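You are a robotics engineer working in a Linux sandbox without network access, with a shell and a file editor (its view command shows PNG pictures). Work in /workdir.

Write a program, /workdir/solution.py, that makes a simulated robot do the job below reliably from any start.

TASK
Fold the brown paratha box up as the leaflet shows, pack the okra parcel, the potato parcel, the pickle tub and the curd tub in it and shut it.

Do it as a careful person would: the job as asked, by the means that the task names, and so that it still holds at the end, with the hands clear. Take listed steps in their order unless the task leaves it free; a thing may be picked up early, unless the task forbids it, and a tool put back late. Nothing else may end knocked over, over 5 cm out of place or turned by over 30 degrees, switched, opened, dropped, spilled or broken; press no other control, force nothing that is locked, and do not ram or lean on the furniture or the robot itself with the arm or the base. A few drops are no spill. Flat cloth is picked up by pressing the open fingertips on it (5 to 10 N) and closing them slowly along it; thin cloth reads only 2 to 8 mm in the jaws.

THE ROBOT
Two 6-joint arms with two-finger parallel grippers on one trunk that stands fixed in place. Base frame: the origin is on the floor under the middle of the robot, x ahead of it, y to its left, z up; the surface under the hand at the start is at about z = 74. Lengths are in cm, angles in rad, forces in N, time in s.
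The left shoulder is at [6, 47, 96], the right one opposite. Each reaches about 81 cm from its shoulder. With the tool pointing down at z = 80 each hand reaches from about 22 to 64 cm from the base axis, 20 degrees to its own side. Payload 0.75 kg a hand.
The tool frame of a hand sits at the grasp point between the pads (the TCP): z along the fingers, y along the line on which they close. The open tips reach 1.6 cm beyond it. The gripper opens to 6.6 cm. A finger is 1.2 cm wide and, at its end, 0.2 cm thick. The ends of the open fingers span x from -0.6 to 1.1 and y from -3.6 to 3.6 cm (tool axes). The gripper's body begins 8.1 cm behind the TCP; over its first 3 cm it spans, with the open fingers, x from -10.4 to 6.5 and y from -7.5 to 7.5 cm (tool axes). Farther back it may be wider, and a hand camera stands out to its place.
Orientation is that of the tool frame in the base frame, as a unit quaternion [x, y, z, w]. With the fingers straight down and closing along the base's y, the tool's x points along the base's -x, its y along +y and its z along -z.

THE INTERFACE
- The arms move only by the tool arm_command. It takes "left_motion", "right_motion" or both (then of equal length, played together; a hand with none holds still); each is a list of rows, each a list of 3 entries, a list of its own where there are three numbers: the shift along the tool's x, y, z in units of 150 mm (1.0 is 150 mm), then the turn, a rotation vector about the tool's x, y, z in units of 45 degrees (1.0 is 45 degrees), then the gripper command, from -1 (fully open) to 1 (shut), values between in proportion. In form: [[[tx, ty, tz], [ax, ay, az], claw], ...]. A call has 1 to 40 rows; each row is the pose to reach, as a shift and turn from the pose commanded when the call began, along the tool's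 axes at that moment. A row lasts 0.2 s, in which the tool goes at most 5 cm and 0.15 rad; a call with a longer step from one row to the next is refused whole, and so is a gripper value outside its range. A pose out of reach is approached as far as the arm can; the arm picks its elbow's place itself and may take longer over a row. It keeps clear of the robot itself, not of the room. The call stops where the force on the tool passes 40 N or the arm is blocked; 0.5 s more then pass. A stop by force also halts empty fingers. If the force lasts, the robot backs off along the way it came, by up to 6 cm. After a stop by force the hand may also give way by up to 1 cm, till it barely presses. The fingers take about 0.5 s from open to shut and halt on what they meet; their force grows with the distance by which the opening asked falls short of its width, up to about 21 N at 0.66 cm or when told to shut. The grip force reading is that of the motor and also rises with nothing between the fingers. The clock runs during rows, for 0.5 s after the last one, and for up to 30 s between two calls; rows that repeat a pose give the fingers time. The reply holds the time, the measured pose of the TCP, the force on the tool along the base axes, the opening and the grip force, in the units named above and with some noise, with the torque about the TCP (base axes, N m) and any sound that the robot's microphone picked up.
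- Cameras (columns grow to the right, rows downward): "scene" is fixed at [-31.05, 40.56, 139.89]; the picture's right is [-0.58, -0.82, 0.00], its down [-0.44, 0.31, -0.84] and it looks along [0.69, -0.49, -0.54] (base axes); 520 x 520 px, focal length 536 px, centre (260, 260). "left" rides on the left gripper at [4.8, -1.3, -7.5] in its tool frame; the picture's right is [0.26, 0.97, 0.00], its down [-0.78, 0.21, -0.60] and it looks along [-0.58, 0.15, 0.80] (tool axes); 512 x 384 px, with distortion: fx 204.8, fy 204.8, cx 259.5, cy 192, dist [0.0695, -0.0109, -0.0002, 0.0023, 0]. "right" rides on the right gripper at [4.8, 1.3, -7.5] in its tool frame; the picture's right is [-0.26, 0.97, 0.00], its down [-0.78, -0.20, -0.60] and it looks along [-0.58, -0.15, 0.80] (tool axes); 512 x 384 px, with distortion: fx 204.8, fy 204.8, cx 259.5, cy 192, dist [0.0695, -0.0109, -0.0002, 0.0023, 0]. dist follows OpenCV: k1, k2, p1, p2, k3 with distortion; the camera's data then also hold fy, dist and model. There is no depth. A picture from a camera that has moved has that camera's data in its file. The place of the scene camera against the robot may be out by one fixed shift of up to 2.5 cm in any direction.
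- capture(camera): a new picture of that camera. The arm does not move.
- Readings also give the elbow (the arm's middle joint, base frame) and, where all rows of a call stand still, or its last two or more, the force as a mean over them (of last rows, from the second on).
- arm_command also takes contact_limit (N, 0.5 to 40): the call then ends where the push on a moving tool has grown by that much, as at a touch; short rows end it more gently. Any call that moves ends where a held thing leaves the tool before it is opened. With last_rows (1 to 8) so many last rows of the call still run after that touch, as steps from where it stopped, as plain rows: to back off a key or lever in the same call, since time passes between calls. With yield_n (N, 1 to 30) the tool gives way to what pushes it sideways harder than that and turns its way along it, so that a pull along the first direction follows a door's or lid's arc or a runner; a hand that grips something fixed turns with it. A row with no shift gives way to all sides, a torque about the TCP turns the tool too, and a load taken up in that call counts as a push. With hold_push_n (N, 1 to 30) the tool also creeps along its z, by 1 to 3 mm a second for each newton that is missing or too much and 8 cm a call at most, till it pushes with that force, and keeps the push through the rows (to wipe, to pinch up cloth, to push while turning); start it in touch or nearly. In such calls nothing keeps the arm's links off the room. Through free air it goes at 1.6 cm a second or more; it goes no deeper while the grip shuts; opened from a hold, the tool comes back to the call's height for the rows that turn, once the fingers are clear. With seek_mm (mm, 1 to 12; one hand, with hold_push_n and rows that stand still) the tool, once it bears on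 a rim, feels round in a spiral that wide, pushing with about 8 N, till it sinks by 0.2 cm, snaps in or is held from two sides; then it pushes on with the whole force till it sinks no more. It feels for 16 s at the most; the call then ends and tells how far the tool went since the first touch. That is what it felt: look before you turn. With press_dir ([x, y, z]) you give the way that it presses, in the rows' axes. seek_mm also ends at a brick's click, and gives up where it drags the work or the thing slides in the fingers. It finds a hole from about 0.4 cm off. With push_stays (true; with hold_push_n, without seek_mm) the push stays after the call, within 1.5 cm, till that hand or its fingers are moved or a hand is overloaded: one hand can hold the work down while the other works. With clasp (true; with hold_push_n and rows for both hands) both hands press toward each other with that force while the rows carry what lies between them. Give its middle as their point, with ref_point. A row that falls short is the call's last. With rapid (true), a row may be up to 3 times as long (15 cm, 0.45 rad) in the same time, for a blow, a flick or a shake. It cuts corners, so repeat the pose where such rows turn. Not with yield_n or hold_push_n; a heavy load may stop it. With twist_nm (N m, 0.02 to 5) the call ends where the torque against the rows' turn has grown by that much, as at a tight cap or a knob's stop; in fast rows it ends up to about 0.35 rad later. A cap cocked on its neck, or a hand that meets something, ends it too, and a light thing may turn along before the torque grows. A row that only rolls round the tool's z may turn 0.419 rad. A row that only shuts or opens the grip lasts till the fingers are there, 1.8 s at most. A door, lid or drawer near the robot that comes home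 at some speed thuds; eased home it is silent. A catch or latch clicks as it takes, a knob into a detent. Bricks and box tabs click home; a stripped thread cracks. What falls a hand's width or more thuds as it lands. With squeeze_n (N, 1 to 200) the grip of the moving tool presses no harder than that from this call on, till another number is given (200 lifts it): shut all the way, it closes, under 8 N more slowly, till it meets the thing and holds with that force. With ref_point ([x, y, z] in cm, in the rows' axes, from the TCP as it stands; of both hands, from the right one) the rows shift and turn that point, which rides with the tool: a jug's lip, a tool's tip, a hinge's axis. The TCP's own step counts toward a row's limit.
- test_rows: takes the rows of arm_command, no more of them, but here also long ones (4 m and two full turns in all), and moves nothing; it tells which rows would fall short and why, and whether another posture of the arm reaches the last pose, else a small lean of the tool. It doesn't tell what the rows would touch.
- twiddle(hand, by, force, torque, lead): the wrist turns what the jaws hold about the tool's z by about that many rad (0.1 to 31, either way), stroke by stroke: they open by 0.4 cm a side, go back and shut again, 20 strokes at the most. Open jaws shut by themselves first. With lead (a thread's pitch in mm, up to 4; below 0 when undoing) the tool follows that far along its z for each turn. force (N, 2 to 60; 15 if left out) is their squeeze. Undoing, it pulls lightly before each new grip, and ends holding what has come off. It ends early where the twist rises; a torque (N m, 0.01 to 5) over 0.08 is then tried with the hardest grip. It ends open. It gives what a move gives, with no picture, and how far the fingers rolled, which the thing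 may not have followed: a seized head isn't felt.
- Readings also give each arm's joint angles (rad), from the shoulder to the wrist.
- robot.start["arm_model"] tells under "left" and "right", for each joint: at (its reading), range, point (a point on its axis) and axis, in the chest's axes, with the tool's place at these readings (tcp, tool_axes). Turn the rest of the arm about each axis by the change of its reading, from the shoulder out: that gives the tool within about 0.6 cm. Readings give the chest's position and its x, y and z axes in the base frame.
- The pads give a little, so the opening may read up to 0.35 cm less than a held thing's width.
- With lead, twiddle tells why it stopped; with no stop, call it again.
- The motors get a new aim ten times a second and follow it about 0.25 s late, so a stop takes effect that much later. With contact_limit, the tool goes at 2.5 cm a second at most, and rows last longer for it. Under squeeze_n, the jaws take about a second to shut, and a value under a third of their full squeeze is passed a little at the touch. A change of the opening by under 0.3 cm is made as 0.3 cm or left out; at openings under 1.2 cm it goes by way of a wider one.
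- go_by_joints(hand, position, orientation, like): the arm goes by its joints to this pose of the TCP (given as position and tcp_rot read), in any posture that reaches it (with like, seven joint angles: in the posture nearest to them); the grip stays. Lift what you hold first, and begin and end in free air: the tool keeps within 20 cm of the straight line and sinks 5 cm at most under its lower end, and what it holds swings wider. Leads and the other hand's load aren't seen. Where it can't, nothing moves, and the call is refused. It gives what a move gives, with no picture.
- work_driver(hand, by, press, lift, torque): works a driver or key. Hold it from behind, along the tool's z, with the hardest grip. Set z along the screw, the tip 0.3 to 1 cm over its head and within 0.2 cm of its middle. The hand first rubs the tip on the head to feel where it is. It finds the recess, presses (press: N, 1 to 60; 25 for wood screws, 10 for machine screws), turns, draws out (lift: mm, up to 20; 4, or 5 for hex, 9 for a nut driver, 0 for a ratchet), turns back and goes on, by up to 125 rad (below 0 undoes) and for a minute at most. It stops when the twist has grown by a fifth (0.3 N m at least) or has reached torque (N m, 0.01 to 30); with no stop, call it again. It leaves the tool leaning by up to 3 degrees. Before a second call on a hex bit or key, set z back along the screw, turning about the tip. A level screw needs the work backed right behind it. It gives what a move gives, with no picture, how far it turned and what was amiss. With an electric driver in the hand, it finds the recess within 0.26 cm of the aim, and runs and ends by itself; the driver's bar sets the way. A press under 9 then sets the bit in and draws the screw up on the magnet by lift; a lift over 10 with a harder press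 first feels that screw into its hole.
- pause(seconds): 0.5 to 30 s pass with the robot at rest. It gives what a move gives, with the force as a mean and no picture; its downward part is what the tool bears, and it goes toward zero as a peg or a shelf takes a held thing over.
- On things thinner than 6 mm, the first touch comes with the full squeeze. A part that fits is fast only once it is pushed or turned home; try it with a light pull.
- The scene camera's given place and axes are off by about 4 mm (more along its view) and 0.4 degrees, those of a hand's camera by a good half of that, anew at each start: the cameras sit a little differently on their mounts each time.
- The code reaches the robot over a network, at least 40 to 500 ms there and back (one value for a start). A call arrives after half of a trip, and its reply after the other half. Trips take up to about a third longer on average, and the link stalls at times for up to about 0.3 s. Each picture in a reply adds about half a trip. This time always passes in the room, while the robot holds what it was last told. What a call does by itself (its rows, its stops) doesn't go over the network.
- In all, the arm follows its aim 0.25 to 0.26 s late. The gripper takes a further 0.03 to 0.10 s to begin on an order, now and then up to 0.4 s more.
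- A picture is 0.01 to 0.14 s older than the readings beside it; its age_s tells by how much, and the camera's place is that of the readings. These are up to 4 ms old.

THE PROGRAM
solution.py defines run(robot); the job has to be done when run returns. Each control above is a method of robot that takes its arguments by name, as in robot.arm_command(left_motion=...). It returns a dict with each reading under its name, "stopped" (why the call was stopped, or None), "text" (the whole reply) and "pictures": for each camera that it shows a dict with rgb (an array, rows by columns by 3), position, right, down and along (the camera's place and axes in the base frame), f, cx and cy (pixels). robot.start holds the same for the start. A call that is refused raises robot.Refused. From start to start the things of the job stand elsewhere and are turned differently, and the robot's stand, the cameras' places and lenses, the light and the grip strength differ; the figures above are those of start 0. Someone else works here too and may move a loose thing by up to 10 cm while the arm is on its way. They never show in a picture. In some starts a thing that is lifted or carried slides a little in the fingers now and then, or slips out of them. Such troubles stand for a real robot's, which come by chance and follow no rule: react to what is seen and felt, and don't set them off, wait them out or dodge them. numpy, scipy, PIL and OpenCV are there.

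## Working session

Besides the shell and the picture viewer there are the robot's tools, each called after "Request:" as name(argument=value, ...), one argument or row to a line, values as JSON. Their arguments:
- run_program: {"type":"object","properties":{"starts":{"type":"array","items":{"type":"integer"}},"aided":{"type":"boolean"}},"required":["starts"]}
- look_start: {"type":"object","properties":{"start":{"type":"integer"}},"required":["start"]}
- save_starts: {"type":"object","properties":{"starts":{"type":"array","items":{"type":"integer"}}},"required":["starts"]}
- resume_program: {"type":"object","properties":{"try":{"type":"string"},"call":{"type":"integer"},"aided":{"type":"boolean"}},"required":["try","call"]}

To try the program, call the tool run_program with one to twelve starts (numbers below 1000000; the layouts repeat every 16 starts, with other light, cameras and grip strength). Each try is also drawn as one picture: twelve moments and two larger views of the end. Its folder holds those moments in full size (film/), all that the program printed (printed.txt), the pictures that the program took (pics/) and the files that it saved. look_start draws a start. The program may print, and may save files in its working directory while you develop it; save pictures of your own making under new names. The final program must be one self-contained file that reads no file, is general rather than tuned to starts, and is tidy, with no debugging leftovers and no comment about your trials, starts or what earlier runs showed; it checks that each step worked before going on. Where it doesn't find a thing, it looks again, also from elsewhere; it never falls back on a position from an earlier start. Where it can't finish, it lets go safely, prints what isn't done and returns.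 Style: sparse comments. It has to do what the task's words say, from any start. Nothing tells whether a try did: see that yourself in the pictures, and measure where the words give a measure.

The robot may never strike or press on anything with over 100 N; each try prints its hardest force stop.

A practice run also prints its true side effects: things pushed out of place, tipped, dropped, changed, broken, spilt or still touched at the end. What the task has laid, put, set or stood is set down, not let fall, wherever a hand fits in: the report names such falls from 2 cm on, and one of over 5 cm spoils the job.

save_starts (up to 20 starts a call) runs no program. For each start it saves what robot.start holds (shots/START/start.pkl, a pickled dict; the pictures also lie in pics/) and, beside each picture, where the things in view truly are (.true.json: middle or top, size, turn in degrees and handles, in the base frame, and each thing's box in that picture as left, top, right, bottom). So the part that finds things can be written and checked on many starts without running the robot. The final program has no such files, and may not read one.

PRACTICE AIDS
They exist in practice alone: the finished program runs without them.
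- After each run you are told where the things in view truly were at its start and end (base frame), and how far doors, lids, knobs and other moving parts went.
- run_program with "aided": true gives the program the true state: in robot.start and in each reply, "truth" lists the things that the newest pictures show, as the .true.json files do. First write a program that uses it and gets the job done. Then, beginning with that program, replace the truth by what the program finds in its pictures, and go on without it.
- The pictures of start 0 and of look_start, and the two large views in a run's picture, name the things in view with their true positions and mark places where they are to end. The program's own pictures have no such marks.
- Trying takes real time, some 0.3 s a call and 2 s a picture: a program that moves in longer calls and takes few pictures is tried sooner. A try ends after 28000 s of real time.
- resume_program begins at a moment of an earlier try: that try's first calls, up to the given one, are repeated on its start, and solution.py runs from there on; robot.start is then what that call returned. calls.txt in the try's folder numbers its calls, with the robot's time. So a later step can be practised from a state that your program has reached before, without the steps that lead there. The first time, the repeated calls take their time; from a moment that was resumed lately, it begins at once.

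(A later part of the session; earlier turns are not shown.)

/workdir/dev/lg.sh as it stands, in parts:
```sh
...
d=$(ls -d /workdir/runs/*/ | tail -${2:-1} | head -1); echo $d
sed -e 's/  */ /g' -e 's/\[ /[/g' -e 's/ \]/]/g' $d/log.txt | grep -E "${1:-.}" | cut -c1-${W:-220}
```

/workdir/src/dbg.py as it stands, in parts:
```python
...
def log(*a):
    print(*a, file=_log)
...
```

```bash
cd /workdir; cat > src/lg.py <<'EOF'
#!/usr/bin/env python3
"""lg.py run start from to [angles regex]: compact call log in the box frame"""
import sys,re,glob,math,numpy as np
d=glob.glob("/workdir/runs/%03d_start%s"%(int(sys.argv[1]),sys.argv[2]))[0]
a,b=int(sys.argv[3]),int(sys.argv[4]); keep=sys.argv[5].split(",") if len(sys.argv)>5 else None
num=lambda s:np.array([float(v) for v in re.findall(r"-?\d+\.?\d*(?:e-?\d+)?",s)])
for l in open(d+"/log.txt"):
    l=re.sub(r"  +"," ",l.strip())
    m=re.match(r"(\d+) t([\d.]+) (\w) (\d+) at \[(.*?)\] err \[(.*?)\] \[(.*?)\] F \[(.*?)\] gap (\S+) (\S+) ?(.*?)(?:\| \[(.*?)\] (\S+) (.*))?$",l)
    if m:
        n=int(m[1])
        if not a<=n<=b: continue
        c=num(m[12]) if m[12] else np.array([0,0,74]); h=math.radians(float(m[13] or 0)); B=np.array([[math.cos(h),math.sin(h),0],[-math.sin(h),math.cos(h),0],[0,0,1]])
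        p=B@(num(m[5])-(c[0],c[1],74)); e=B@num(m[6]); F=B@num(m[8])
        ang=" ".join(w for w in (m[14] or "").split() if keep is None or w.split("=")[0] in keep or "=" not in w)
        ex=re.sub(r"stopped in row (\d+) \(.*?\): the (held|force|push|\w+).*",r"STOP\1:\2",m[11])
        f=lambda v,k:",".join("%.*f"%(k,x) for x in v)
        print(n,m[3]+m[4],f(p,1),"e"+f(e,1),"F"+f(F,0),"g%s/%.0f"%(m[9],float(m[10])),ex[:40],"|",f(c[:2],1),m[13],ang)
    else:
        m=re.match(r"[A-Z]+ (\d+)",l)
        if m and a<=int(m[1])<=b: print(l[:150])
EOF
chmod +x src/lg.py; src/lg.py 64 1 393 555 fw,wt,iw,lfe,rfe,ls,rs | grep -v "^4[89]\|^50"
```

```text
SEE 393 r share 0.95 [ 32.96 -19.68] 3 err [-0.04 0.02] 0.2 fw=52/46 ls=81/80 lfe=69/78
394 r5 1.6,-7.8,2.6 e0.1,-0.1,0.1 F-0,-0,1 g2.94/0  | 33.0,-19.7 3 fw=46 lfe=78 ls=80 rfe=77 rs=78
395 r1 1.5,-7.8,2.5 e0.0,-0.1,-0.0 F-4,-2,1 g2.94/0  | 33.0,-19.7 3 fw=46 lfe=78 ls=80 rfe=77 rs=78
396 r2 1.4,-7.9,1.5 e-0.1,-0.2,-0.2 F-4,-3,7 g2.94/0  | 33.0,-19.7 3 fw=46 lfe=78 ls=80 rfe=77 rs=78
397 r2 1.4,-7.9,1.5 e-0.0,-0.1,-0.2 F-3,-4,24 g2.94/0  | 33.1,-19.6 3 fw=46 lfe=78 ls=80 rfe=76 rs=78
398 l10 -5.6,22.7,20.8 e-0.4,-0.2,-0.2 F-2,3,0 g6.59/0  | 33.1,-19.6 3 fw=46 iw=67 lfe=78 ls=80 rs=78
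SEE 399 l share 0.93 [ 32.95 -19.23] 3 err [-0.15 0.37] 0.4 fw=44/46 wt=30/1 iw=42/67 lfe=69/78 rfe=82/76
400 l7 -1.9,16.4,14.3 e-0.3,-0.3,-0.1 F-1,4,1 g6.59/0  | 33.1,-19.6 3 fw=46 iw=67 lfe=78 ls=80 rfe=76 rs=78 wt=1
401 l1 -2.0,16.4,11.3 e-0.4,-0.2,-0.3 F0,-2,1 g6.59/0  | 33.1,-19.6 3 fw=46 iw=67 lfe=78 ls=80 rfe=76 rs=78 wt=1
402 l4 -1.9,12.4,5.7 e-0.4,-0.3,-0.2 F-0,4,2 g6.59/0  | 33.1,-19.6 3 fw=46 iw=67 lfe=78 ls=80 rfe=76 rs=78 wt=1
403 l1 -1.5,12.8,5.4 e0.0,0.1,-0.5 F1,-4,-3 g6.59/0  | 33.1,-19.6 3 fw=46 iw=67 lfe=78 ls=80 rfe=76 rs=78 wt=1
404 l1 -1.4,12.9,5.5 e0.1,0.3,-0.4 F2,-6,-3 g6.59/0  | 33.1,-19.6 3 fw=46 iw=67 lfe=78 ls=80 rfe=76 rs=78 wt=1
405 l1 -1.6,12.7,5.8 e-0.0,0.1,-0.1 F0,-1,-3 g6.59/0  | 33.1,-19.6 3 fw=46 iw=67 lfe=78 ls=80 rfe=76 rs=78 wt=1
406 l8 -1.4,10.3,8.5 e0.2,0.0,0.7 F-2,7,2 g6.59/0  | 33.1,-19.6 3 fw=71 iw=67 lfe=84 ls=77 rfe=85 rs=78 wt=1
407 l2 -1.3,9.5,8.7 e0.2,-0.0,0.7 F-0,6,1 g6.59/0  | 33.1,-19.6 3 fw=79 iw=67 lfe=87 ls=76 rfe=87 rs=78 wt=1
408 l1 -1.4,9.3,8.7 e0.2,0.0,0.7 F-2,7,1 g6.59/0  | 33.1,-19.6 3 fw=81 iw=67 lfe=87 ls=76 rfe=87 rs=78 wt=1
409 l1 -1.3,9.1,8.7 e0.2,0.0,0.7 F-1,6,2 g6.59/0  | 33.1,-19.6 3 fw=83 iw=67 lfe=88 ls=76 rfe=88 rs=78 wt=1
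410 l1 -1.3,9.1,8.8 e0.2,0.0,0.7 F-1,6,2 g6.59/0  | 33.1,-19.6 3 fw=84 iw=67 lfe=88 ls=76 rfe=88 rs=78 wt=1
411 l4 -1.4,9.5,8.6 e0.2,-0.3,1.1 F1,-5,2 g4.48/0  | 33.1,-19.6 3 fw=83 iw=74 lfe=88 ls=77 rfe=88 rs=78
412 l1 -1.4,9.7,8.5 e0.2,-0.2,1.4 F-1,7,9 g4.48/0  | 33.1,-19.6 3 fw=80 iw=80 lfe=88 ls=78 rfe=87 rs=78 wt=1
413 l1 -1.4,9.5,8.5 e0.2,-0.4,1.7 F-1,7,9 g4.45/0  | 33.1,-19.6 3 fw=82 iw=80 lfe=90 ls=78 rfe=90 rs=78 wt=1
414 l1 -1.4,9.4,8.4 e0.1,-0.6,1.9 F-2,6,12 g4.45/0  | 33.1,-19.6 3 fw=83 iw=81 lfe=91 ls=78 rfe=91 rs=78 wt=1
415 l1 -1.4,9.3,8.4 e0.1,-0.7,2.2 F-3,6,13 g4.42/0  | 33.1,-19.6 3 fw=83 iw=81 lfe=91 ls=78 rfe=91 rs=78 wt=1
416 l1 -1.4,9.3,8.4 e0.1,-0.8,2.5 F-2,5,15 g4.42/0  | 33.1,-19.6 3 fw=83 iw=81 lfe=92 ls=78 rfe=91 rs=78 wt=1
417 l2 -1.4,9.0,8.4 e0.1,-1.1,3.1 F-2,6,18 g4.42/0  | 33.1,-19.6 3 fw=85 iw=81 lfe=94 ls=78 rfe=93 rs=78 wt=1
418 l2 -1.4,9.0,8.2 e0.1,-1.3,3.6 F-1,4,19 g4.0/0  | 33.1,-19.6 3 fw=86 iw=82 lfe=96 ls=78 rfe=96 rs=79 wt=1
419 l3 -1.4,9.0,8.1 e0.1,-1.6,4.2 F-2,7,23 g3.55/0  | 33.1,-19.6 3 fw=88 iw=82 lfe=98 ls=79 rfe=98 rs=79 wt=1
420 l3 -1.4,9.2,7.8 e0.1,-1.7,4.4 F-2,7,24 g2.72/0  | 33.1,-19.6 3 fw=86 iw=85 lfe=96 ls=80 rfe=96 rs=80 wt=1
421 l3 -1.4,9.6,7.6 e0.1,-1.7,4.4 F-3,8,25 g1.76/0  | 33.1,-19.6 3 fw=85 iw=88 lfe=94 ls=80 rfe=93 rs=80 wt=2
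BALK 421 [' File "solution.py", line 949, in carry_out', ' work.do(*option)', ' ~~~~~~~^^^^^^^^^', ' File "solution.py", line 1198, in do']
422 l3 -1.4,9.6,7.6 e-0.0,-0.0,0.1 F-3,7,24 g2.91/0  | 33.1,-19.6 3 fw=79 iw=91 lfe=87 ls=81 rfe=87 rs=81 wt=3
423 l5 -3.7,11.8,9.2 e-0.5,1.3,-5.2 F0,-1,-3 g2.98/0  | 33.1,-19.6 3 fw=51 iw=86 lfe=81 ls=81 rfe=82 rs=83 wt=2
424 r3 1.1,-7.8,1.5 e-0.1,0.0,0.0 F-3,-4,25 g3.97/0  | 33.3,-19.6 3 fw=51 iw=86 lfe=80 ls=80 rfe=82 rs=83 wt=2
425 r8 0.8,-8.8,13.1 e-0.7,-0.2,-1.3 F1,1,-2 g4.13/0  | 33.1,-19.7 3 fw=50 iw=84 lfe=80 ls=80 rfe=82 rs=83 wt=2
PLAN 425 roll the front wall over and latch it here (-33, 12) slack 0.3 room 3.1
426 l16 -1.0,57.8,26.8 e-1.0,0.0,-1.2 F2,-2,0 g6.46/0  | 33.1,-19.7 3 iw=83 lfe=80 ls=80 rfe=82 rs=83
427 r1 0.7,-7.4,15.1 e-0.7,-0.2,-1.4 F0,0,-4 g6.53/0  | 33.1,-19.7 3 fw=50 iw=83 lfe=80 ls=80 rfe=82 rs=83
SEE 428 r share 0.99 [ 33.15 -19.78] 3 err [ 0.05 -0.08] -0.0 fw=44/50 wt=30/2 iw=43/83 lfe=69/80
429 r5 0.5,-8.2,1.6 e-1.0,-0.4,-1.0 F-4,-4,17 g2.94/0  | 33.1,-19.7 3 fw=50 lfe=80 ls=80 rfe=82 rs=83
430 r1 1.1,-8.0,1.9 e-0.2,-0.1,-0.7 F0,-0,-2 g3.04/0  | 33.3,-19.6 3 fw=49 lfe=80 ls=80 rfe=82 rs=83
431 r1 1.3,-8.0,2.6 e-0.1,-0.1,0.0 F-0,1,-4 g3.04/0  | 33.3,-19.6 3 fw=49 lfe=80 ls=80 rfe=82 rs=83
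432 r2 1.5,-7.8,1.7 e0.1,0.1,-0.0 F-2,-1,1 g3.04/0  | 33.3,-19.6 3 fw=49 lfe=80 ls=80 rfe=82 rs=83
433 r2 1.4,-7.8,1.5 e0.1,0.1,-0.2 F0,-0,17 g3.01/0  | 33.3,-19.6 3 fw=49 lfe=80 ls=80 rfe=82 rs=83
434 l10 -5.4,23.3,17.7 e-0.3,0.5,-3.4 F-2,3,1 g6.46/0  | 33.3,-19.6 3 fw=49 iw=82 lfe=80 ls=80 rs=83 wt=2
SEE 435 l share 0.95 [ 33.02 -19.32] 3 err [-0.28 0.28] 0.2 fw=47/49 wt=28/2 iw=60/82 lfe=69/80
436 l9 -2.4,17.6,9.5 e-0.5,1.2,-4.0 F-1,4,2 g6.46/0  | 33.3,-19.6 3 fw=49 iw=82 lfe=80 ls=80 rfe=82 rs=83 wt=2
437 l1 -2.5,17.8,7.9 e-0.6,1.4,-4.1 F-1,-0,2 g6.46/0  | 33.3,-19.6 3 fw=49 iw=82 lfe=80 ls=80 rfe=82 rs=83 wt=2
438 l4 -2.4,12.8,4.7 e-0.5,0.4,-1.5 F-4,9,20 g6.56/3  | 33.3,-19.6 3 fw=80 iw=107 lfe=114 ls=92 rfe=89 rs=90 wt=4
439 l1 -2.2,12.8,4.8 e-0.3,0.4,-1.4 F1,-4,7 g6.56/2  | 33.3,-19.6 3 fw=80 iw=107 lfe=113 ls=92 rfe=89 rs=90 wt=4
440 l1 -1.6,13.0,4.9 e0.3,0.6,-1.3 F1,-2,-1 g6.5/0  | 33.3,-19.6 3 fw=68 iw=110 lfe=88 ls=89 rfe=89 rs=90 wt=4
441 l1 -1.5,12.9,5.3 e0.4,0.5,-0.9 F1,-1,-3 g6.46/0  | 33.3,-19.6 3 fw=66 iw=103 lfe=86 ls=84 rfe=88 rs=89 wt=3
442 l8 -1.5,10.6,7.5 e0.4,0.4,-0.3 F-1,6,1 g6.46/0  | 33.3,-19.6 3 fw=64 iw=83 lfe=83 ls=79 rfe=88 rs=88 wt=2
443 l3 -1.4,9.7,7.6 e0.5,0.5,-0.3 F-1,7,2 g6.46/0  | 33.3,-19.6 3 fw=75 iw=83 lfe=86 ls=78 rfe=88 rs=88 wt=2
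444 l1 -1.4,9.3,7.7 e0.5,0.4,-0.3 F-0,7,2 g6.46/0  | 33.3,-19.6 3 fw=80 iw=81 lfe=87 ls=78 rfe=89 rs=88 wt=1
445 l1 -1.4,9.1,7.7 e0.5,0.5,-0.3 F-1,7,3 g6.5/0  | 33.3,-19.6 3 fw=82 iw=80 lfe=89 ls=78 rfe=89 rs=88 wt=1
446 l1 -1.4,8.9,7.8 e0.5,0.4,-0.3 F-1,8,2 g6.5/0  | 33.3,-19.6 3 fw=84 iw=79 lfe=91 ls=78 rfe=89 rs=88 wt=1
447 l4 -1.5,9.9,6.6 e0.4,0.4,-0.8 F0,-5,-1 g4.45/0  | 33.3,-19.6 3 fw=82 iw=84 lfe=88 ls=80 rfe=89 rs=88 wt=1
448 l1 -1.5,9.8,6.5 e0.4,0.6,-0.6 F-2,6,5 g4.48/1  | 33.3,-19.6 3 fw=82 iw=87 lfe=90 ls=80 rfe=89 rs=88 wt=2
449 l1 -1.5,9.6,6.3 e0.4,0.5,-0.5 F-0,5,5 g4.48/2  | 33.3,-19.6 3 fw=84 iw=88 lfe=94 ls=80 rfe=89 rs=88 wt=2
450 l1 -1.5,9.4,6.3 e0.4,0.4,-0.2 F-1,5,5 g4.51/2  | 33.3,-19.6 3 fw=85 iw=89 lfe=95 ls=80 rfe=89 rs=88 wt=2
451 l1 -1.5,9.5,5.8 e0.4,0.4,-0.5 F-1,6,4 g4.45/1  | 33.3,-19.6 3 fw=85 iw=97 lfe=92 ls=83 rfe=89 rs=88 wt=3
452 l1 -1.5,9.6,5.3 e0.3,0.6,-0.6 F-1,6,3 g4.45/0  | 33.3,-19.6 3 fw=84 iw=105 lfe=89 ls=85 rfe=89 rs=88 wt=3
453 l2 -1.5,9.5,4.5 e0.3,0.7,-0.8 F-1,7,3 g4.45/0  | 33.3,-19.6 3 fw=86 iw=116 lfe=89 ls=87 rfe=89 rs=88 wt=4
454 l2 -1.6,9.4,3.9 e0.3,0.7,-0.7 F-1,6,3 g4.16/0  | 33.3,-19.6 3 fw=88 iw=124 lfe=89 ls=88 rfe=89 rs=88 wt=5
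455 l3 -1.5,9.3,3.2 e0.3,0.6,-0.7 F-0,7,2 g3.58/0  | 33.3,-19.6 3 fw=90 iw=134 lfe=90 ls=88 rfe=90 rs=88 wt=6
456 l3 -1.6,9.3,2.9 e0.3,0.5,-0.5 F-1,6,3 g2.82/1  | 33.3,-19.6 3 fw=90 iw=138 lfe=90 ls=88 rfe=90 rs=88 wt=11
457 l3 -1.6,9.6,2.8 e0.3,0.5,-0.4 F1,-2,0 g1.82/2 STOP3:held | 33.3,-19.6 3 fw=90 iw=133 lfe=90 ls=89 rfe=90 rs=89 wt=29
458 l1 -1.5,9.4,3.9 e0.6,0.2,0.8 F-2,4,-4 g1.92/5  | 33.5,-19.7 3 3 fw=90 iw=132 lfe=90 ls=89 rfe=90 rs=89 wt=28
459 l3 -1.5,9.4,5.6 e0.7,-0.4,2.6 F-2,7,-3 g1.22/17  | 33.6,-19.7 3 8 fw=90 iw=130 lfe=90 ls=89 rfe=90 rs=89 wt=42
460 l1 -1.5,9.4,5.6 e0.6,-0.4,2.5 F-1,6,-6 g0.99/33  | 33.5,-19.4 3 8 fw=90 iw=128 lfe=90 ls=89 rfe=90 rs=89 wt=46
461 l3 -1.6,9.2,6.5 e0.7,-0.7,3.7 F-3,14,-3 g1.22/8  | 33.6,-19.5 2 11 fw=90 iw=128 lfe=90 ls=88 rfe=90 rs=89 wt=45
462 r3 1.6,-7.0,12.1 e0.6,0.2,1.4 F1,-1,-4 g3.04/0  | 33.7,-20.3 3 5 fw=90 iw=128 lfe=90 ls=88 rfe=90 rs=89 wt=47
463 r8 7.6,10.6,9.2 e0.4,0.1,1.4 F-5,-4,1 g0.0/26  | 33.7,-20.5 3 3 fw=90 iw=126 lfe=90 ls=88 rfe=90 rs=89 wt=51
464 r1 7.2,11.1,7.8 e0.1,0.1,0.0 F-3,-3,2 g0.0/26  | 33.0,-20.6 -1 4 fw=90 iw=126 lfe=90 ls=88 rfe=90 rs=89 wt=52
465 r2 7.2,11.3,6.6 e0.0,0.1,-0.2 F-1,-0,2 g0.0/26  | 32.7,-20.7 -2 5 fw=90 iw=126 lfe=90 ls=88 rfe=90 rs=89 wt=54
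466 r2 6.9,11.5,5.3 e-0.3,-0.2,-1.5 F-4,-4,2 g0.0/26  | 32.1,-20.7 -5 7 fw=90 iw=125 lfe=90 ls=88 rfe=90 rs=89 wt=54
467 r2 6.9,11.4,4.6 e-0.6,-0.4,-2.2 F2,4,4 g0.0/26  | 31.6,-20.7 -6 8 fw=90 iw=125 lfe=90 ls=88 rfe=90 rs=89 wt=54
468 r2 6.8,11.5,3.8 e-0.9,-0.7,-3.1 F2,4,5 g0.0/26  | 31.1,-20.8 -7 9 fw=90 iw=125 lfe=90 ls=88 rfe=90 rs=89 wt=54
469 r2 6.8,11.5,3.0 e-1.2,-0.8,-3.9 F-0,2,5 g0.0/26  | 30.7,-20.8 -8 9 fw=90 iw=125 lfe=90 ls=88 rfe=90 rs=89 wt=54
470 r2 6.6,11.6,2.3 e-1.5,-1.1,-4.6 F-2,-1,5 g0.0/26  | 30.3,-20.9 -9 10 fw=90 iw=125 lfe=90 ls=88 rfe=90 rs=89 wt=54
471 r2 6.5,11.5,1.8 e-1.7,-1.1,-5.0 F2,5,6 g0.0/26  | 30.2,-20.9 -9 10 fw=90 iw=125 lfe=90 ls=88 rfe=90 rs=89 wt=54
472 r2 6.4,11.6,1.1 e-1.9,-1.4,-5.7 F1,6,9 g0.0/26  | 29.9,-21.0 -10 10 fw=90 iw=125 lfe=90 ls=88 rfe=90 rs=89 wt=54
473 r2 6.4,11.6,1.1 e-1.9,-1.4,-5.7 F1,6,10 g0.0/26  | 29.9,-21.0 -10 10 fw=90 iw=125 lfe=90 ls=88 rfe=90 rs=89 wt=54
474 r3 6.8,10.2,10.2 e-0.1,0.1,-0.1 F1,1,-2 g0.0/26  | 34.4,-20.4 6 2 fw=90 iw=125 lfe=90 ls=88 rfe=90 rs=89 wt=54
475 l3 -1.4,10.4,6.9 e0.8,-1.1,4.1 F-0,8,1 g3.01/0  | 34.3,-20.9 6 fw=73 iw=84 lfe=88 ls=88 rfe=89 rs=89 wt=28
476 l3 -1.1,11.4,14.6 e1.1,-0.6,3.8 F0,-10,-1 g3.01/0  | 34.3,-21.1 6 fw=50 iw=81 lfe=82 ls=83 rfe=87 rs=88 wt=28
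477 l1 -1.1,11.6,17.4 e1.0,-0.4,3.8 F0,-0,-3 g3.01/0  | 34.3,-21.1 6 fw=50 iw=81 lfe=82 ls=83 rfe=87 rs=88 wt=28
478 l16 2.1,60.5,29.7 e0.2,1.3,1.7 F2,-2,2 g6.5/0  | 34.3,-21.1 6 fw=50 iw=81 lfe=82 ls=83 rfe=87 rs=88 wt=28
479 r1 7.0,10.8,13.4 e-0.1,0.1,-0.2 F2,1,-2 g0.0/26  | 34.3,-21.1 6 fw=50 iw=81 lfe=82 ls=83 rfe=87 rs=88 wt=28
SEE 481 r share 0.96 [ 34.25 -20.97] 6 err [-0.05 0.13] -0.4 fw=92/50 wt=26/29 iw=54/81 lfe=69/82
PLAN 481 roll the front wall over and latch it here (-33, 12) slack -1.8 room 4.1 -> [ 38. -18.5 -28.08] (0, 0, 1)
SEE 483 r share 0.79 [ 33.92 -18.78] 6 err [-0.38 2.32] 0.1 fw=88/50 iw=54/81 lfe=70/82
SEE 496 r share 0.93 [ 37.01 -20.66] -28 err [ 0.11 -0.06] -0.4 fw=89/49 iw=54/80 ls=86/82 lfe=70/81
PLAN 496 roll the front wall over and latch it here (-33, 12) slack -0.4 room 4.1 -> [ 38. -18.5 -28.08] (0, 0, 1)
SEE 498 r share 0.87 [ 37.27 -21.82] -28 err [ 0.37 -1.22] 0.4 fw=87/49 iw=55/80 ls=95/82 lfe=72/81
SEE 508 r share 0.93 [ 38.02 -18.61] -26 err [ 0.12 -0.01] -0.0 fw=87/54 iw=55/79 ls=86/82 lfe=72/82
510 r2 1.5,-7.7,1.5 e-0.1,0.0,-0.2 F-1,-2,11 g3.04/0  | 37.9,-18.6 -26 fw=54 iw=78 lfe=83 ls=82 rfe=86 rs=88
511 r2 1.5,-7.6,1.5 e-0.1,0.0,-0.2 F0,-1,27 g3.04/0  | 37.9,-18.6 -26 fw=55 iw=78 lfe=83 ls=82 rfe=86 rs=88
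512 l10 -4.8,23.9,23.8 e0.1,0.8,2.8 F-6,2,-1 g6.5/0  | 37.9,-18.6 -26 fw=55 iw=78 lfe=83 ls=82 rfe=86 rs=88
SEE 513 l share 0.94 [ 37.94 -18.36] -25 err [0.04 0.24] 1.0 fw=55/55 wt=39/28 iw=69/78 lfe=72/83
514 l6 -1.3,15.9,16.3 e0.4,0.1,3.8 F2,-0,1 g6.5/0  | 37.9,-18.6 -26 fw=55 iw=78 lfe=83 ls=82 rfe=86 rs=88 wt=28
515 l4 -0.7,11.7,10.8 e0.9,-0.1,4.1 F-5,3,2 g6.5/0  | 37.9,-18.6 -26 fw=55 iw=78 lfe=83 ls=82 rfe=86 rs=88 wt=28
516 l1 -1.1,11.7,8.7 e0.5,-0.0,2.0 F1,1,1 g6.5/0  | 37.9,-18.6 -26 fw=55 iw=78 lfe=83 ls=82 rfe=86 rs=88 wt=28
517 l1 -1.9,11.8,6.8 e-0.3,-0.0,0.0 F1,-1,3 g6.5/0  | 37.9,-18.6 -26 fw=55 iw=78 lfe=83 ls=82 rfe=86 rs=88 wt=28
518 l1 -1.7,11.8,6.6 e-0.1,0.0,-0.2 F-6,3,2 g6.5/0  | 37.9,-18.6 -26 fw=55 iw=78 lfe=83 ls=82 rfe=86 rs=88 wt=28
519 l5 -1.6,10.4,7.5 e0.0,0.2,-0.2 F-7,4,1 g6.53/0  | 37.9,-18.6 -26 fw=66 iw=74 lfe=86 ls=82 rfe=87 rs=87 wt=27
520 l3 -1.4,9.7,7.7 e0.1,0.5,-0.2 F-8,5,2 g6.53/1  | 37.9,-18.6 -26 fw=74 iw=72 lfe=91 ls=82 rfe=88 rs=87 wt=27
521 l1 -1.3,9.2,7.8 e0.2,0.4,-0.2 F-8,4,1 g6.53/1  | 37.9,-18.6 -26 fw=80 iw=71 lfe=96 ls=82 rfe=89 rs=87 wt=26
522 l1 -1.3,9.1,7.8 e0.2,0.5,-0.2 F-8,4,-0 g6.53/1  | 37.9,-18.6 -26 fw=82 iw=70 lfe=98 ls=82 rfe=89 rs=87 wt=26
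523 l1 -1.3,8.9,7.8 e0.2,0.5,-0.2 F-7,5,2 g6.53/1  | 37.9,-18.6 -26 fw=84 iw=70 lfe=100 ls=82 rfe=89 rs=87 wt=26
524 l4 -1.3,9.9,6.8 e0.3,0.6,-0.7 F5,-2,-0 g4.42/1  | 37.9,-18.6 -26 fw=82 iw=70 lfe=88 ls=83 rfe=89 rs=87 wt=26
525 l1 -1.4,9.8,6.2 e0.1,0.9,-0.9 F-6,5,2 g4.45/1  | 37.9,-18.6 -26 fw=79 iw=70 lfe=88 ls=82 rfe=89 rs=87 wt=26
526 l1 -1.4,9.6,6.0 e0.2,0.8,-0.8 F-6,4,2 g4.45/1  | 37.9,-18.6 -26 fw=82 iw=70 lfe=91 ls=82 rfe=89 rs=87 wt=26
527 l1 -1.3,9.4,5.8 e0.2,0.7,-0.7 F-6,6,3 g4.45/1  | 37.9,-18.6 -26 fw=85 iw=72 lfe=94 ls=83 rfe=89 rs=87 wt=26
528 l1 -1.3,9.3,5.7 e0.2,0.6,-0.5 F-5,5,4 g4.45/1  | 37.9,-18.6 -26 fw=86 iw=73 lfe=96 ls=84 rfe=89 rs=87 wt=26
529 l1 -1.4,9.2,5.5 e0.2,0.5,-0.3 F-6,4,4 g4.45/1  | 37.9,-18.6 -26 fw=87 iw=75 lfe=97 ls=84 rfe=89 rs=87 wt=26
530 l2 -1.7,9.1,4.4 e-0.1,0.4,-0.8 F-6,5,2 g4.35/0  | 37.9,-18.6 -26 fw=86 iw=89 lfe=89 ls=86 rfe=89 rs=87 wt=30
531 l2 -1.7,9.0,4.0 e-0.1,0.3,-0.7 F-6,5,3 g4.06/0  | 37.9,-18.6 -26 fw=88 iw=96 lfe=89 ls=86 rfe=89 rs=87 wt=32
532 l3 -1.7,9.2,3.3 e-0.1,0.3,-0.6 F-7,5,3 g3.39/0  | 37.9,-18.6 -26 fw=89 iw=106 lfe=90 ls=86 rfe=90 rs=87 wt=35
533 l3 -1.7,9.3,3.0 e-0.1,0.2,-0.5 F-8,5,4 g2.69/1  | 37.9,-18.6 -26 fw=90 iw=114 lfe=90 ls=87 rfe=90 rs=87 wt=38
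534 l3 -1.6,9.5,2.7 e-0.1,0.2,-0.5 F-5,4,0 g1.79/2 STOP3:held | 37.9,-18.6 -26 fw=90 iw=118 lfe=90 ls=88 rfe=90 rs=88 wt=46
535 l1 -1.6,9.4,2.6 e0.1,0.2,-0.6 F3,-2,2 g1.79/1  | 38.0,-18.6 -26 fw=90 iw=119 lfe=90 ls=88 rfe=90 rs=88 wt=46
536 l3 -1.7,9.8,2.5 e-0.1,0.1,-0.6 F-6,5,2 g0.83/2  | 38.0,-18.6 -26 fw=90 iw=126 lfe=90 ls=88 rfe=90 rs=88 wt=51
537 l1 -1.6,9.7,2.5 e-0.2,-0.0,-0.6 F-6,5,2 g0.61/5  | 38.0,-18.5 -25 fw=90 iw=125 lfe=90 ls=88 rfe=90 rs=88 wt=54
538 l3 -1.7,9.7,2.6 e-0.1,-0.2,-0.2 F-10,7,1 g0.61/4  | 38.0,-18.5 -26 fw=90 iw=125 lfe=90 ls=88 rfe=90 rs=88 wt=55
539 r3 1.9,-7.0,12.4 e0.4,0.9,1.6 F0,-0,-3 g3.04/0  | 38.1,-18.5 -26 fw=90 iw=125 lfe=90 ls=88 rfe=90 rs=88 wt=55
540 r8 7.8,10.1,10.0 e0.4,0.8,2.3 F-5,-8,0 g0.0/25  | 38.1,-18.5 -26 fw=90 iw=125 lfe=90 ls=88 rfe=90 rs=88 wt=55
541 r1 7.7,9.7,8.2 e0.3,0.3,0.5 F0,-0,1 g0.0/26  | 38.1,-18.5 -26 fw=90 iw=125 lfe=90 ls=88 rfe=90 rs=88 wt=55
542 r1 7.3,9.0,7.6 e-0.1,-0.4,-0.2 F-6,-8,2 g0.0/25  | 38.1,-18.5 -26 fw=90 iw=125 lfe=90 ls=88 rfe=90 rs=88 wt=55
543 r1 7.4,9.4,7.3 e0.0,0.0,-0.4 F2,4,-2 g0.0/26  | 38.1,-18.5 -26 fw=90 iw=125 lfe=90 ls=88 rfe=90 rs=88 wt=55
544 r2 7.5,9.6,6.7 e0.0,0.2,-0.1 F-5,-8,5 g0.0/25  | 38.1,-18.5 -26 1 fw=90 iw=125 lfe=90 ls=88 rfe=90 rs=88 wt=55
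545 r2 7.4,9.6,6.7 e-0.0,0.2,-0.1 F-3,-7,15 g0.0/26  | 38.1,-18.5 -26 1 fw=90 iw=124 lfe=90 ls=88 rfe=90 rs=88 wt=55
546 r2 7.4,9.6,6.6 e-0.0,0.2,-0.2 F1,-0,23 g0.0/25  | 38.1,-18.5 -26 1 fw=90 iw=119 lfe=90 ls=88 rfe=90 rs=88 wt=61
547 r2 7.4,9.4,6.4 e-0.0,0.1,-0.4 F4,4,32 g0.0/25 heard: click, click  | 38.1,-18.4 -26 fw=90 iw=92 lfe=90 ls=89 rfe=90 rs=89 wt=89
548 r2 7.4,9.7,10.6 e0.0,0.3,0.2 F0,-2,-1 g0.0/25  | 38.1,-18.5 -26 fw=90 iw=92 lfe=90 ls=89 rfe=90 rs=89 wt=89
549 l3 -1.6,9.7,2.9 e0.2,-0.1,0.1 F-2,1,0 g3.01/0  | 38.1,-18.5 -26 fw=90 iw=92 lfe=90 ls=89 rfe=90 rs=89 wt=87
550 l3 -1.5,10.5,9.9 e0.2,0.4,-0.8 F9,-7,-1 g3.01/0  | 38.1,-18.5 -26 fw=90 iw=92 lfe=90 ls=89 rfe=90 rs=89 wt=87
551 l1 -1.5,10.6,11.0 e0.2,0.5,-0.9 F2,-1,-3 g3.01/0  | 38.1,-18.5 -26 fw=90 iw=92 lfe=90 ls=89 rfe=90 rs=89 wt=87
552 l15 -32.1,47.6,27.7 e-0.1,0.4,-0.3 F3,1,1 g6.5/0  | 38.1,-18.5 -26 fw=90 iw=92 lfe=90 ls=89 rfe=90 rs=89 wt=87
553 r1 7.5,9.8,11.7 e0.1,0.4,0.7 F-1,-3,-1 g0.0/25  | 38.1,-18.5 -26 fw=90 iw=92 lfe=90 ls=89 rfe=90 rs=89 wt=87
554 r8 1.0,-8.3,16.1 e-0.4,-0.6,-0.5 F3,4,-2 g6.46/0  | 38.1,-18.5 -26 fw=90 iw=92 lfe=90 ls=89 rs=89 wt=87
SEE 555 r share 0.98 [ 37.86 -18.35] -26 err [-0.24 0.15] 0.1 fw=89/90 wt=90/87 iw=91/92 lfe=72/90 rfe=82/90
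PLAN 555 fold the left lid wing here (20, 2) slack 1.3 room 2.3
```

```bash
cd /workdir; src/lg.py 64 1 557 612 llw,l,bw | cut -c1-120; src/lg.py 64 1 322 333 fw,iw;  src/lg.py 64 1 626 633 llw,l,bw; src/lg.py 64 1 697 709 lf,l,bw;  src/lg.py 64 1 185 195 rfe,rs
```

```text
SEE 557 r share 1.00 [ 38.1 -18.64] -27 err [-0. -0.14] -0.7 lfe=72/90 rfe=82/90
558 r5 9.3,-24.3,1.7 e-1.2,-0.0,-0.4 F-3,-2,7 g6.43/0  | 38.1,-18.5 -26 
559 r1 10.1,-24.4,1.8 e-0.3,-0.2,-0.3 F-3,-3,0 g6.46/0  | 38.2,-18.6 -26 
560 r1 10.5,-24.3,2.1 e0.0,-0.1,0.0 F-3,-2,1 g6.46/0  | 38.2,-18.6 -26 
561 r2 10.1,-24.4,1.6 e0.2,0.0,0.1 F-3,-1,9 g6.43/0  | 38.2,-18.6 -25 
562 r2 10.2,-24.4,1.6 e0.2,0.0,0.1 F-3,-1,17 g6.43/0  | 38.2,-18.6 -25 
563 r1 10.1,-24.4,1.6 e0.2,0.0,0.0 F1,0,19 g6.46/0  | 38.2,-18.6 -25 
564 r1 10.1,-24.4,1.6 e0.2,0.0,0.0 F2,-0,19 g6.46/0  | 38.2,-18.6 -25 
565 r1 10.1,-24.4,1.6 e0.2,0.0,-0.0 F3,1,12 g6.46/0  | 38.2,-18.6 -25 
566 r3 10.3,-24.5,1.6 e0.4,0.0,-0.0 F8,2,11 g5.79/2  | 38.2,-18.5 -25 
TAKE 566 left lid wing rest 0 inside 1.3 depth -0.04 skew 20
567 r4 9.9,-24.4,1.9 e-0.3,0.1,-0.2 F6,3,16 g5.06/0  | 38.1,-18.5 -25 
568 r4 9.5,-24.3,2.2 e-0.3,0.1,-0.2 F1,1,21 g5.06/0  | 38.1,-18.5 -25 
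569 r4 8.8,-24.4,2.5 e-0.4,0.2,-0.3 F1,2,15 g4.64/0  | 38.2,-18.5 -25 
570 r4 8.3,-24.3,2.7 e-0.4,0.2,-0.3 F-2,-1,25 g4.58/0  | 38.2,-18.5 -25 
571 r4 7.8,-24.3,2.7 e-0.3,0.2,-0.4 F-2,-0,21 g4.54/0  | 38.2,-18.5 -25 
BEND 571 to 60
572 r6 8.3,-24.3,4.7 e0.7,-0.2,0.7 F-1,0,-4 g6.53/0  | 39.7,-19.3 -27 3 bw=-1 l=-3
573 r13 10.1,-24.9,9.5 e-0.1,-0.3,-0.0 F-0,1,-2 g6.53/0  | 39.8,-18.8 -27 
574 r1 10.1,-24.9,11.0 e-0.1,-0.3,0.0 F1,-0,-2 g6.53/0  | 39.8,-18.8 -27 
575 r2 8.6,-25.0,15.5 e-0.2,-0.4,0.0 F1,-0,-3 g6.53/0  | 39.8,-18.8 -27 
SEE 576 r share 1.00 [ 39.89 -19. ] -28 err [ 0.09 -0.2 ] -1.0 lfe=72/90 llw=3/0 rfe=82/90
PLAN 576 fold the left lid wing here (10, 2) slack 1.5 room 1.3
577 r5 10.3,-24.6,2.0 e-0.3,0.0,-0.1 F1,2,1 g6.53/0  | 39.8,-18.8 -27 
578 r1 10.6,-24.8,2.1 e-0.0,-0.1,-0.0 F-4,-3,0 g6.53/0  | 39.8,-18.8 -27 
579 r1 10.7,-24.5,2.1 e0.1,0.2,-0.0 F-1,-1,-1 g6.53/0  | 39.8,-18.8 -27 
580 r1 10.8,-24.5,2.1 e0.2,0.2,-0.0 F2,1,-2 g6.53/0  | 39.8,-18.8 -27 
581 r2 10.5,-24.6,1.5 e-0.0,0.0,-0.1 F0,-0,6 g6.53/0  | 39.8,-18.8 -27 
582 r2 10.5,-24.6,1.5 e-0.0,0.0,-0.1 F-0,0,18 g6.5/0  | 39.8,-18.8 -27 
583 r1 10.5,-24.6,1.5 e-0.0,0.0,-0.1 F3,2,18 g6.5/0  | 39.8,-18.8 -27 
584 r1 10.5,-24.6,1.5 e-0.0,0.0,-0.1 F3,1,16 g6.5/0  | 39.8,-18.8 -27 
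585 r1 10.5,-24.6,1.5 e-0.0,0.0,-0.1 F3,2,15 g6.5/0  | 39.8,-18.8 -27 
586 r3 10.4,-24.6,1.5 e-0.0,0.1,-0.1 F5,2,15 g6.21/6  | 39.8,-18.8 -27 
TAKE 586 left lid wing rest 0 inside 1.7 depth 0.07 skew 10
587 r4 10.1,-24.6,1.9 e-0.1,0.1,-0.1 F8,3,16 g6.18/8  | 39.8,-18.8 -27 llw=11
588 r4 9.4,-24.6,2.3 e-0.4,0.1,-0.2 F-1,1,23 g5.47/0  | 39.8,-18.8 -27 
589 r4 8.8,-24.4,2.5 e-0.5,0.1,-0.2 F0,-0,18 g5.06/0  | 39.8,-18.9 -27 
590 r4 8.3,-24.4,2.7 e-0.5,0.2,-0.3 F-3,-2,30 g4.96/0  | 39.8,-18.9 -27 
591 r4 7.8,-24.4,2.9 e-0.4,0.2,-0.3 F-2,-2,27 g4.9/0  | 39.8,-18.9 -27 
592 r2 7.4,-24.3,2.7 e-0.5,0.2,-0.5 F0,-1,19 g4.42/0  | 39.8,-18.9 -27 
BEND 592 to 66
593 r6 8.1,-24.4,4.4 e0.6,0.4,0.4 F-1,-3,-5 g6.56/0  | 40.1,-18.8 -26 4 bw=-3 l=-5
594 r13 9.9,-25.4,9.5 e-0.0,-0.4,-0.1 F-0,-0,-3 g6.56/0  | 40.2,-18.8 -26 
595 r1 9.9,-25.5,10.9 e-0.0,-0.4,-0.1 F-0,-0,-3 g6.56/0  | 40.2,-18.8 -26 
596 r2 9.1,-25.6,15.6 e-0.1,-0.6,0.0 F0,-0,-4 g6.56/0  | 40.2,-18.8 -26 
SEE 597 r share 0.98 [ 40.25 -19. ] -26 err [ 0.05 -0.2 ] -0.3 l=-5/0 lfe=74/90 llw=2/0 rfe=82/90
PLAN 597 fold the left lid wing here (20, 0) slack 2.0 room 1.1
598 r5 11.2,-26.1,2.3 e0.4,0.2,0.2 F-3,-2,2 g6.56/0  | 40.2,-18.8 -26 
599 r1 10.7,-26.2,2.0 e-0.1,0.1,-0.1 F1,1,2 g6.56/0  | 40.2,-18.8 -26 
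600 r1 10.8,-26.4,2.0 e-0.0,-0.1,-0.1 F-1,-0,-2 g6.56/0  | 40.2,-18.8 -26 
601 r2 10.8,-26.3,1.5 e0.0,-0.1,-0.1 F-2,-1,8 g6.53/0  | 40.2,-18.8 -26 
602 r2 10.8,-26.3,1.5 e0.1,-0.1,-0.1 F-1,1,13 g6.53/0  | 40.2,-18.8 -26 
603 r1 10.8,-26.3,1.4 e0.1,-0.0,-0.1 F1,1,20 g6.53/0  | 40.2,-18.8 -26 
604 r1 10.8,-26.3,1.4 e0.1,-0.0,-0.1 F5,3,17 g6.5/0  | 40.2,-18.8 -26 
605 r3 10.6,-26.3,1.5 e-0.0,-0.0,-0.1 F5,3,17 g6.14/6  | 40.2,-18.8 -26 
TAKE 605 left lid wing rest 0 inside 1.7 depth 0.12 skew 20
606 r4 10.4,-26.3,1.8 e-0.1,0.0,-0.1 F9,3,18 g6.11/9  | 40.2,-18.8 -26 llw=11
607 r4 10.0,-26.3,2.3 e-0.1,0.0,-0.1 F4,1,25 g5.98/9  | 40.2,-18.8 -26 llw=25
608 r4 9.6,-26.3,2.7 e-0.1,-0.0,-0.1 F4,1,19 g5.63/8  | 40.2,-18.8 -26 llw=36
609 r4 9.3,-26.2,2.8 e0.2,0.0,-0.1 F6,2,21 g5.12/7  | 40.2,-18.8 -26 llw=46
610 r4 9.0,-26.3,2.9 e0.4,0.0,-0.3 F6,0,17 g4.8/5  | 40.2,-18.8 -26 llw=55
611 r2 8.9,-26.3,2.7 e0.4,-0.0,-0.4 F6,0,16 g4.64/5  | 40.1,-18.7 -26 llw=55
BEND 611 to 66
612 r6 9.3,-26.4,4.5 e0.7,0.2,0.6 F-1,-1,-4 g6.56/0  | 40.6,-18.8 -25 3 llw=25 l=-3
322 r1 -1.9,12.9,1.4 e-0.2,-0.0,-0.2 F1,3,15 g6.53/0  | 38.4,-36.3 8 iw=81
323 r1 -1.9,12.9,1.4 e-0.2,-0.1,-0.2 F2,1,14 g6.53/0  | 38.4,-36.3 8 iw=81
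324 r1 -1.9,12.9,1.5 e-0.2,-0.0,-0.2 F3,2,12 g6.53/0  | 38.4,-36.3 8 iw=81
325 r3 -1.9,12.8,1.5 e-0.2,0.1,-0.2 F5,4,10 g6.34/9  | 38.4,-36.3 8 iw=89
TAKE 325 front wall rest 3 inside 0.7 depth 0.43 skew 0
326 r4 -1.9,12.4,2.0 e-0.2,-0.0,-0.1 F6,8,16 g6.3/10  | 38.4,-36.3 8 fw=11 iw=92
327 r4 -1.9,12.0,2.5 e-0.2,-0.1,-0.1 F4,6,13 g6.08/9  | 38.4,-36.3 8 fw=23 iw=93
328 r4 -1.9,11.9,2.8 e-0.3,-0.0,-0.2 F-1,3,24 g5.44/3  | 38.4,-36.7 8 fw=31 iw=93
329 r4 -2.0,11.2,3.1 e-0.3,-0.0,-0.3 F-2,2,26 g5.44/10  | 38.5,-36.7 8 fw=42 iw=95
330 r2 -2.0,10.9,3.2 e-0.3,-0.0,-0.3 F-2,3,25 g5.44/10  | 38.5,-36.7 8 fw=48 iw=96
BEND 330 to 57
331 r4 -1.9,11.0,3.3 e-0.3,-0.4,-0.7 F1,1,2 g5.66/0 STOP2:force | 38.5,-36.8 8 fw=31 iw=96
BALK 331 [' File "solution.py", line 1012, in do', ' self.move(k.pose(-1, along, 0.3, lean, self.rig.gap(self.hand)), k.pose(-1, along, 0.5, lean, FUL
332 r3 -2.0,11.3,3.6 e-0.0,0.3,0.3 F-0,-0,6 g6.4/0  | 38.5,-36.8 8 fw=18 iw=96
333 r6 -2.1,9.1,11.4 e-0.5,0.1,-0.2 F0,0,-4 g6.46/0  | 38.5,-37.8 9 fw=20 iw=82
PLAN 333 fold the front wall here (0, -2) slack 2.0 room 1.2
626 r4 7.5,-26.0,2.6 e-0.0,0.3,-0.2 F1,-0,30 g4.54/0  | 40.2,-18.6 -25 llw=86
627 r4 7.2,-26.0,2.5 e0.2,0.3,-0.3 F4,-0,19 g4.1/0  | 40.2,-18.6 -25 llw=96
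628 r4 6.7,-25.9,2.2 e0.1,0.3,-0.4 F5,-2,20 g3.36/0  | 40.2,-18.7 -25 llw=109
629 r4 6.4,-25.9,1.9 e0.2,0.2,-0.4 F4,1,19 g2.46/0  | 40.2,-18.7 -25 llw=122
630 r4 6.2,-25.9,1.6 e0.3,0.2,-0.4 F5,0,22 g1.54/0  | 40.2,-18.7 -25 llw=134
631 r4 6.1,-26.0,1.5 e0.3,0.2,-0.3 F5,-3,36 g1.28/1  | 40.2,-18.7 -25 llw=141
632 r4 6.0,-26.0,1.5 e0.4,0.2,-0.2 F-2,-0,11 g1.09/6 STOP3:force | 40.2,-18.7 -25 llw=146
BEND 632 to 144
633 r10 7.8,-25.9,3.9 e-0.1,-0.1,-0.0 F-1,-1,-4 g6.5/0  | 40.9,-19.2 -27 1 llw=80 l=-2
697 r1 0.3,-35.4,2.2 e-0.2,0.1,0.0 F-1,-1,0 g6.46/0  | 40.3,-19.2 -9 lf=18
698 r1 0.5,-35.4,2.2 e-0.1,0.1,0.1 F-1,0,2 g6.46/0  | 40.3,-19.2 -9 lf=18
699 r2 0.5,-35.3,1.6 e0.0,0.0,-0.1 F-0,-1,7 g6.46/0  | 40.3,-19.2 -9 lf=18
700 r2 0.5,-35.4,1.6 e0.0,0.0,-0.1 F0,-1,18 g6.46/0  | 40.3,-19.2 -9 lf=18
TAKE 700 lid flap rest 26 inside 2.4 depth 1.93 skew 0
701 r4 0.5,-35.1,1.9 e-0.0,0.0,-0.1 F6,-4,13 g6.11/8  | 40.3,-19.2 -9 lf=28
702 r4 0.4,-34.8,2.2 e-0.1,0.0,-0.1 F-1,-4,25 g5.92/8  | 40.4,-19.1 -9 lf=39
703 r4 0.4,-34.5,2.5 e0.0,-0.1,-0.2 F-4,-7,28 g5.54/8  | 40.4,-19.1 -9 lf=49
704 r4 0.4,-34.2,2.6 e0.0,-0.3,-0.1 F-2,-4,28 g5.09/6  | 40.4,-19.1 -9 lf=58
705 r4 0.4,-33.8,2.7 e0.0,-0.5,-0.1 F-1,-6,27 g4.74/7  | 40.4,-19.1 -9 lf=67
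706 r4 0.2,-34.6,2.6 e-0.2,-0.8,-0.2 F-1,-8,24 g3.97/5  | 40.6,-18.1 -9 lf=63
707 r4 0.2,-34.4,2.6 e-0.2,-1.0,0.0 F-1,-6,30 g3.87/15  | 40.6,-18.1 -9 lf=68
708 r3 0.2,-34.3,3.1 e-0.1,-1.1,0.7 F-2,4,12 g3.07/9 STOP3:force | 40.6,-18.1 -9 lf=74
BEND 708 to 110
709 r8 0.5,-35.3,3.7 e-0.1,-0.3,-0.3 F2,2,-4 g6.56/0  | 40.3,-18.5 -9 lf=36
185 r4 -9.6,9.7,1.8 e0.1,-0.1,-0.2 F-3,-4,8 g6.56/0  | 41.6,-30.3 -6 rfe=-6 rs=88
186 r2 -9.6,9.7,1.8 e0.2,-0.0,-0.2 F-3,-4,21 g6.53/0  | 41.6,-30.3 -6 rfe=-4 rs=88
187 r6 -8.7,9.8,1.7 e0.1,-0.1,-0.2 F-3,-3,24 g6.21/0  | 41.6,-30.3 -6 rfe=18 rs=92
188 r6 -8.4,9.7,1.8 e-0.4,0.2,-0.1 F-3,-3,28 g5.76/17  | 41.6,-30.3 -6 rfe=25 rs=96
189 r6 -8.5,9.7,1.7 e-0.9,0.9,-0.2 F-1,-2,1 g4.77/1 STOP2:force | 41.5,-30.7 -8 rfe=39 rs=90
190 r13 -7.7,8.1,1.6 e-0.4,-0.1,-0.2 F3,6,11 g1.98/0  | 40.9,-31.3 -10 rfe=110 rs=75
191 r12 -8.1,7.1,1.6 e-0.6,-0.2,-0.1 F-1,2,14 g0.58/6  | 38.8,-32.3 -21 rfe=140 rs=70
192 r23 -9.6,10.4,1.7 e-1.0,-0.3,-0.2 F-4,-8,13 g6.21/1  | 38.8,-32.5 -20 rfe=76 rs=76
193 r3 -8.9,10.6,9.5 e-0.4,0.0,-0.2 F0,0,-3 g6.18/0  | 38.8,-32.4 -20 rfe=76 rs=76
194 r1 -8.9,10.6,10.9 e-0.4,-0.0,-0.2 F-0,1,-3 g6.18/0  | 38.8,-32.4 -20 rfe=76 rs=76
195 r6 -10.7,9.5,15.6 e-0.4,0.0,-0.2 F0,-0,-3 g6.46/0  | 38.8,-32.4 -20 rfe=76 rs=76
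```

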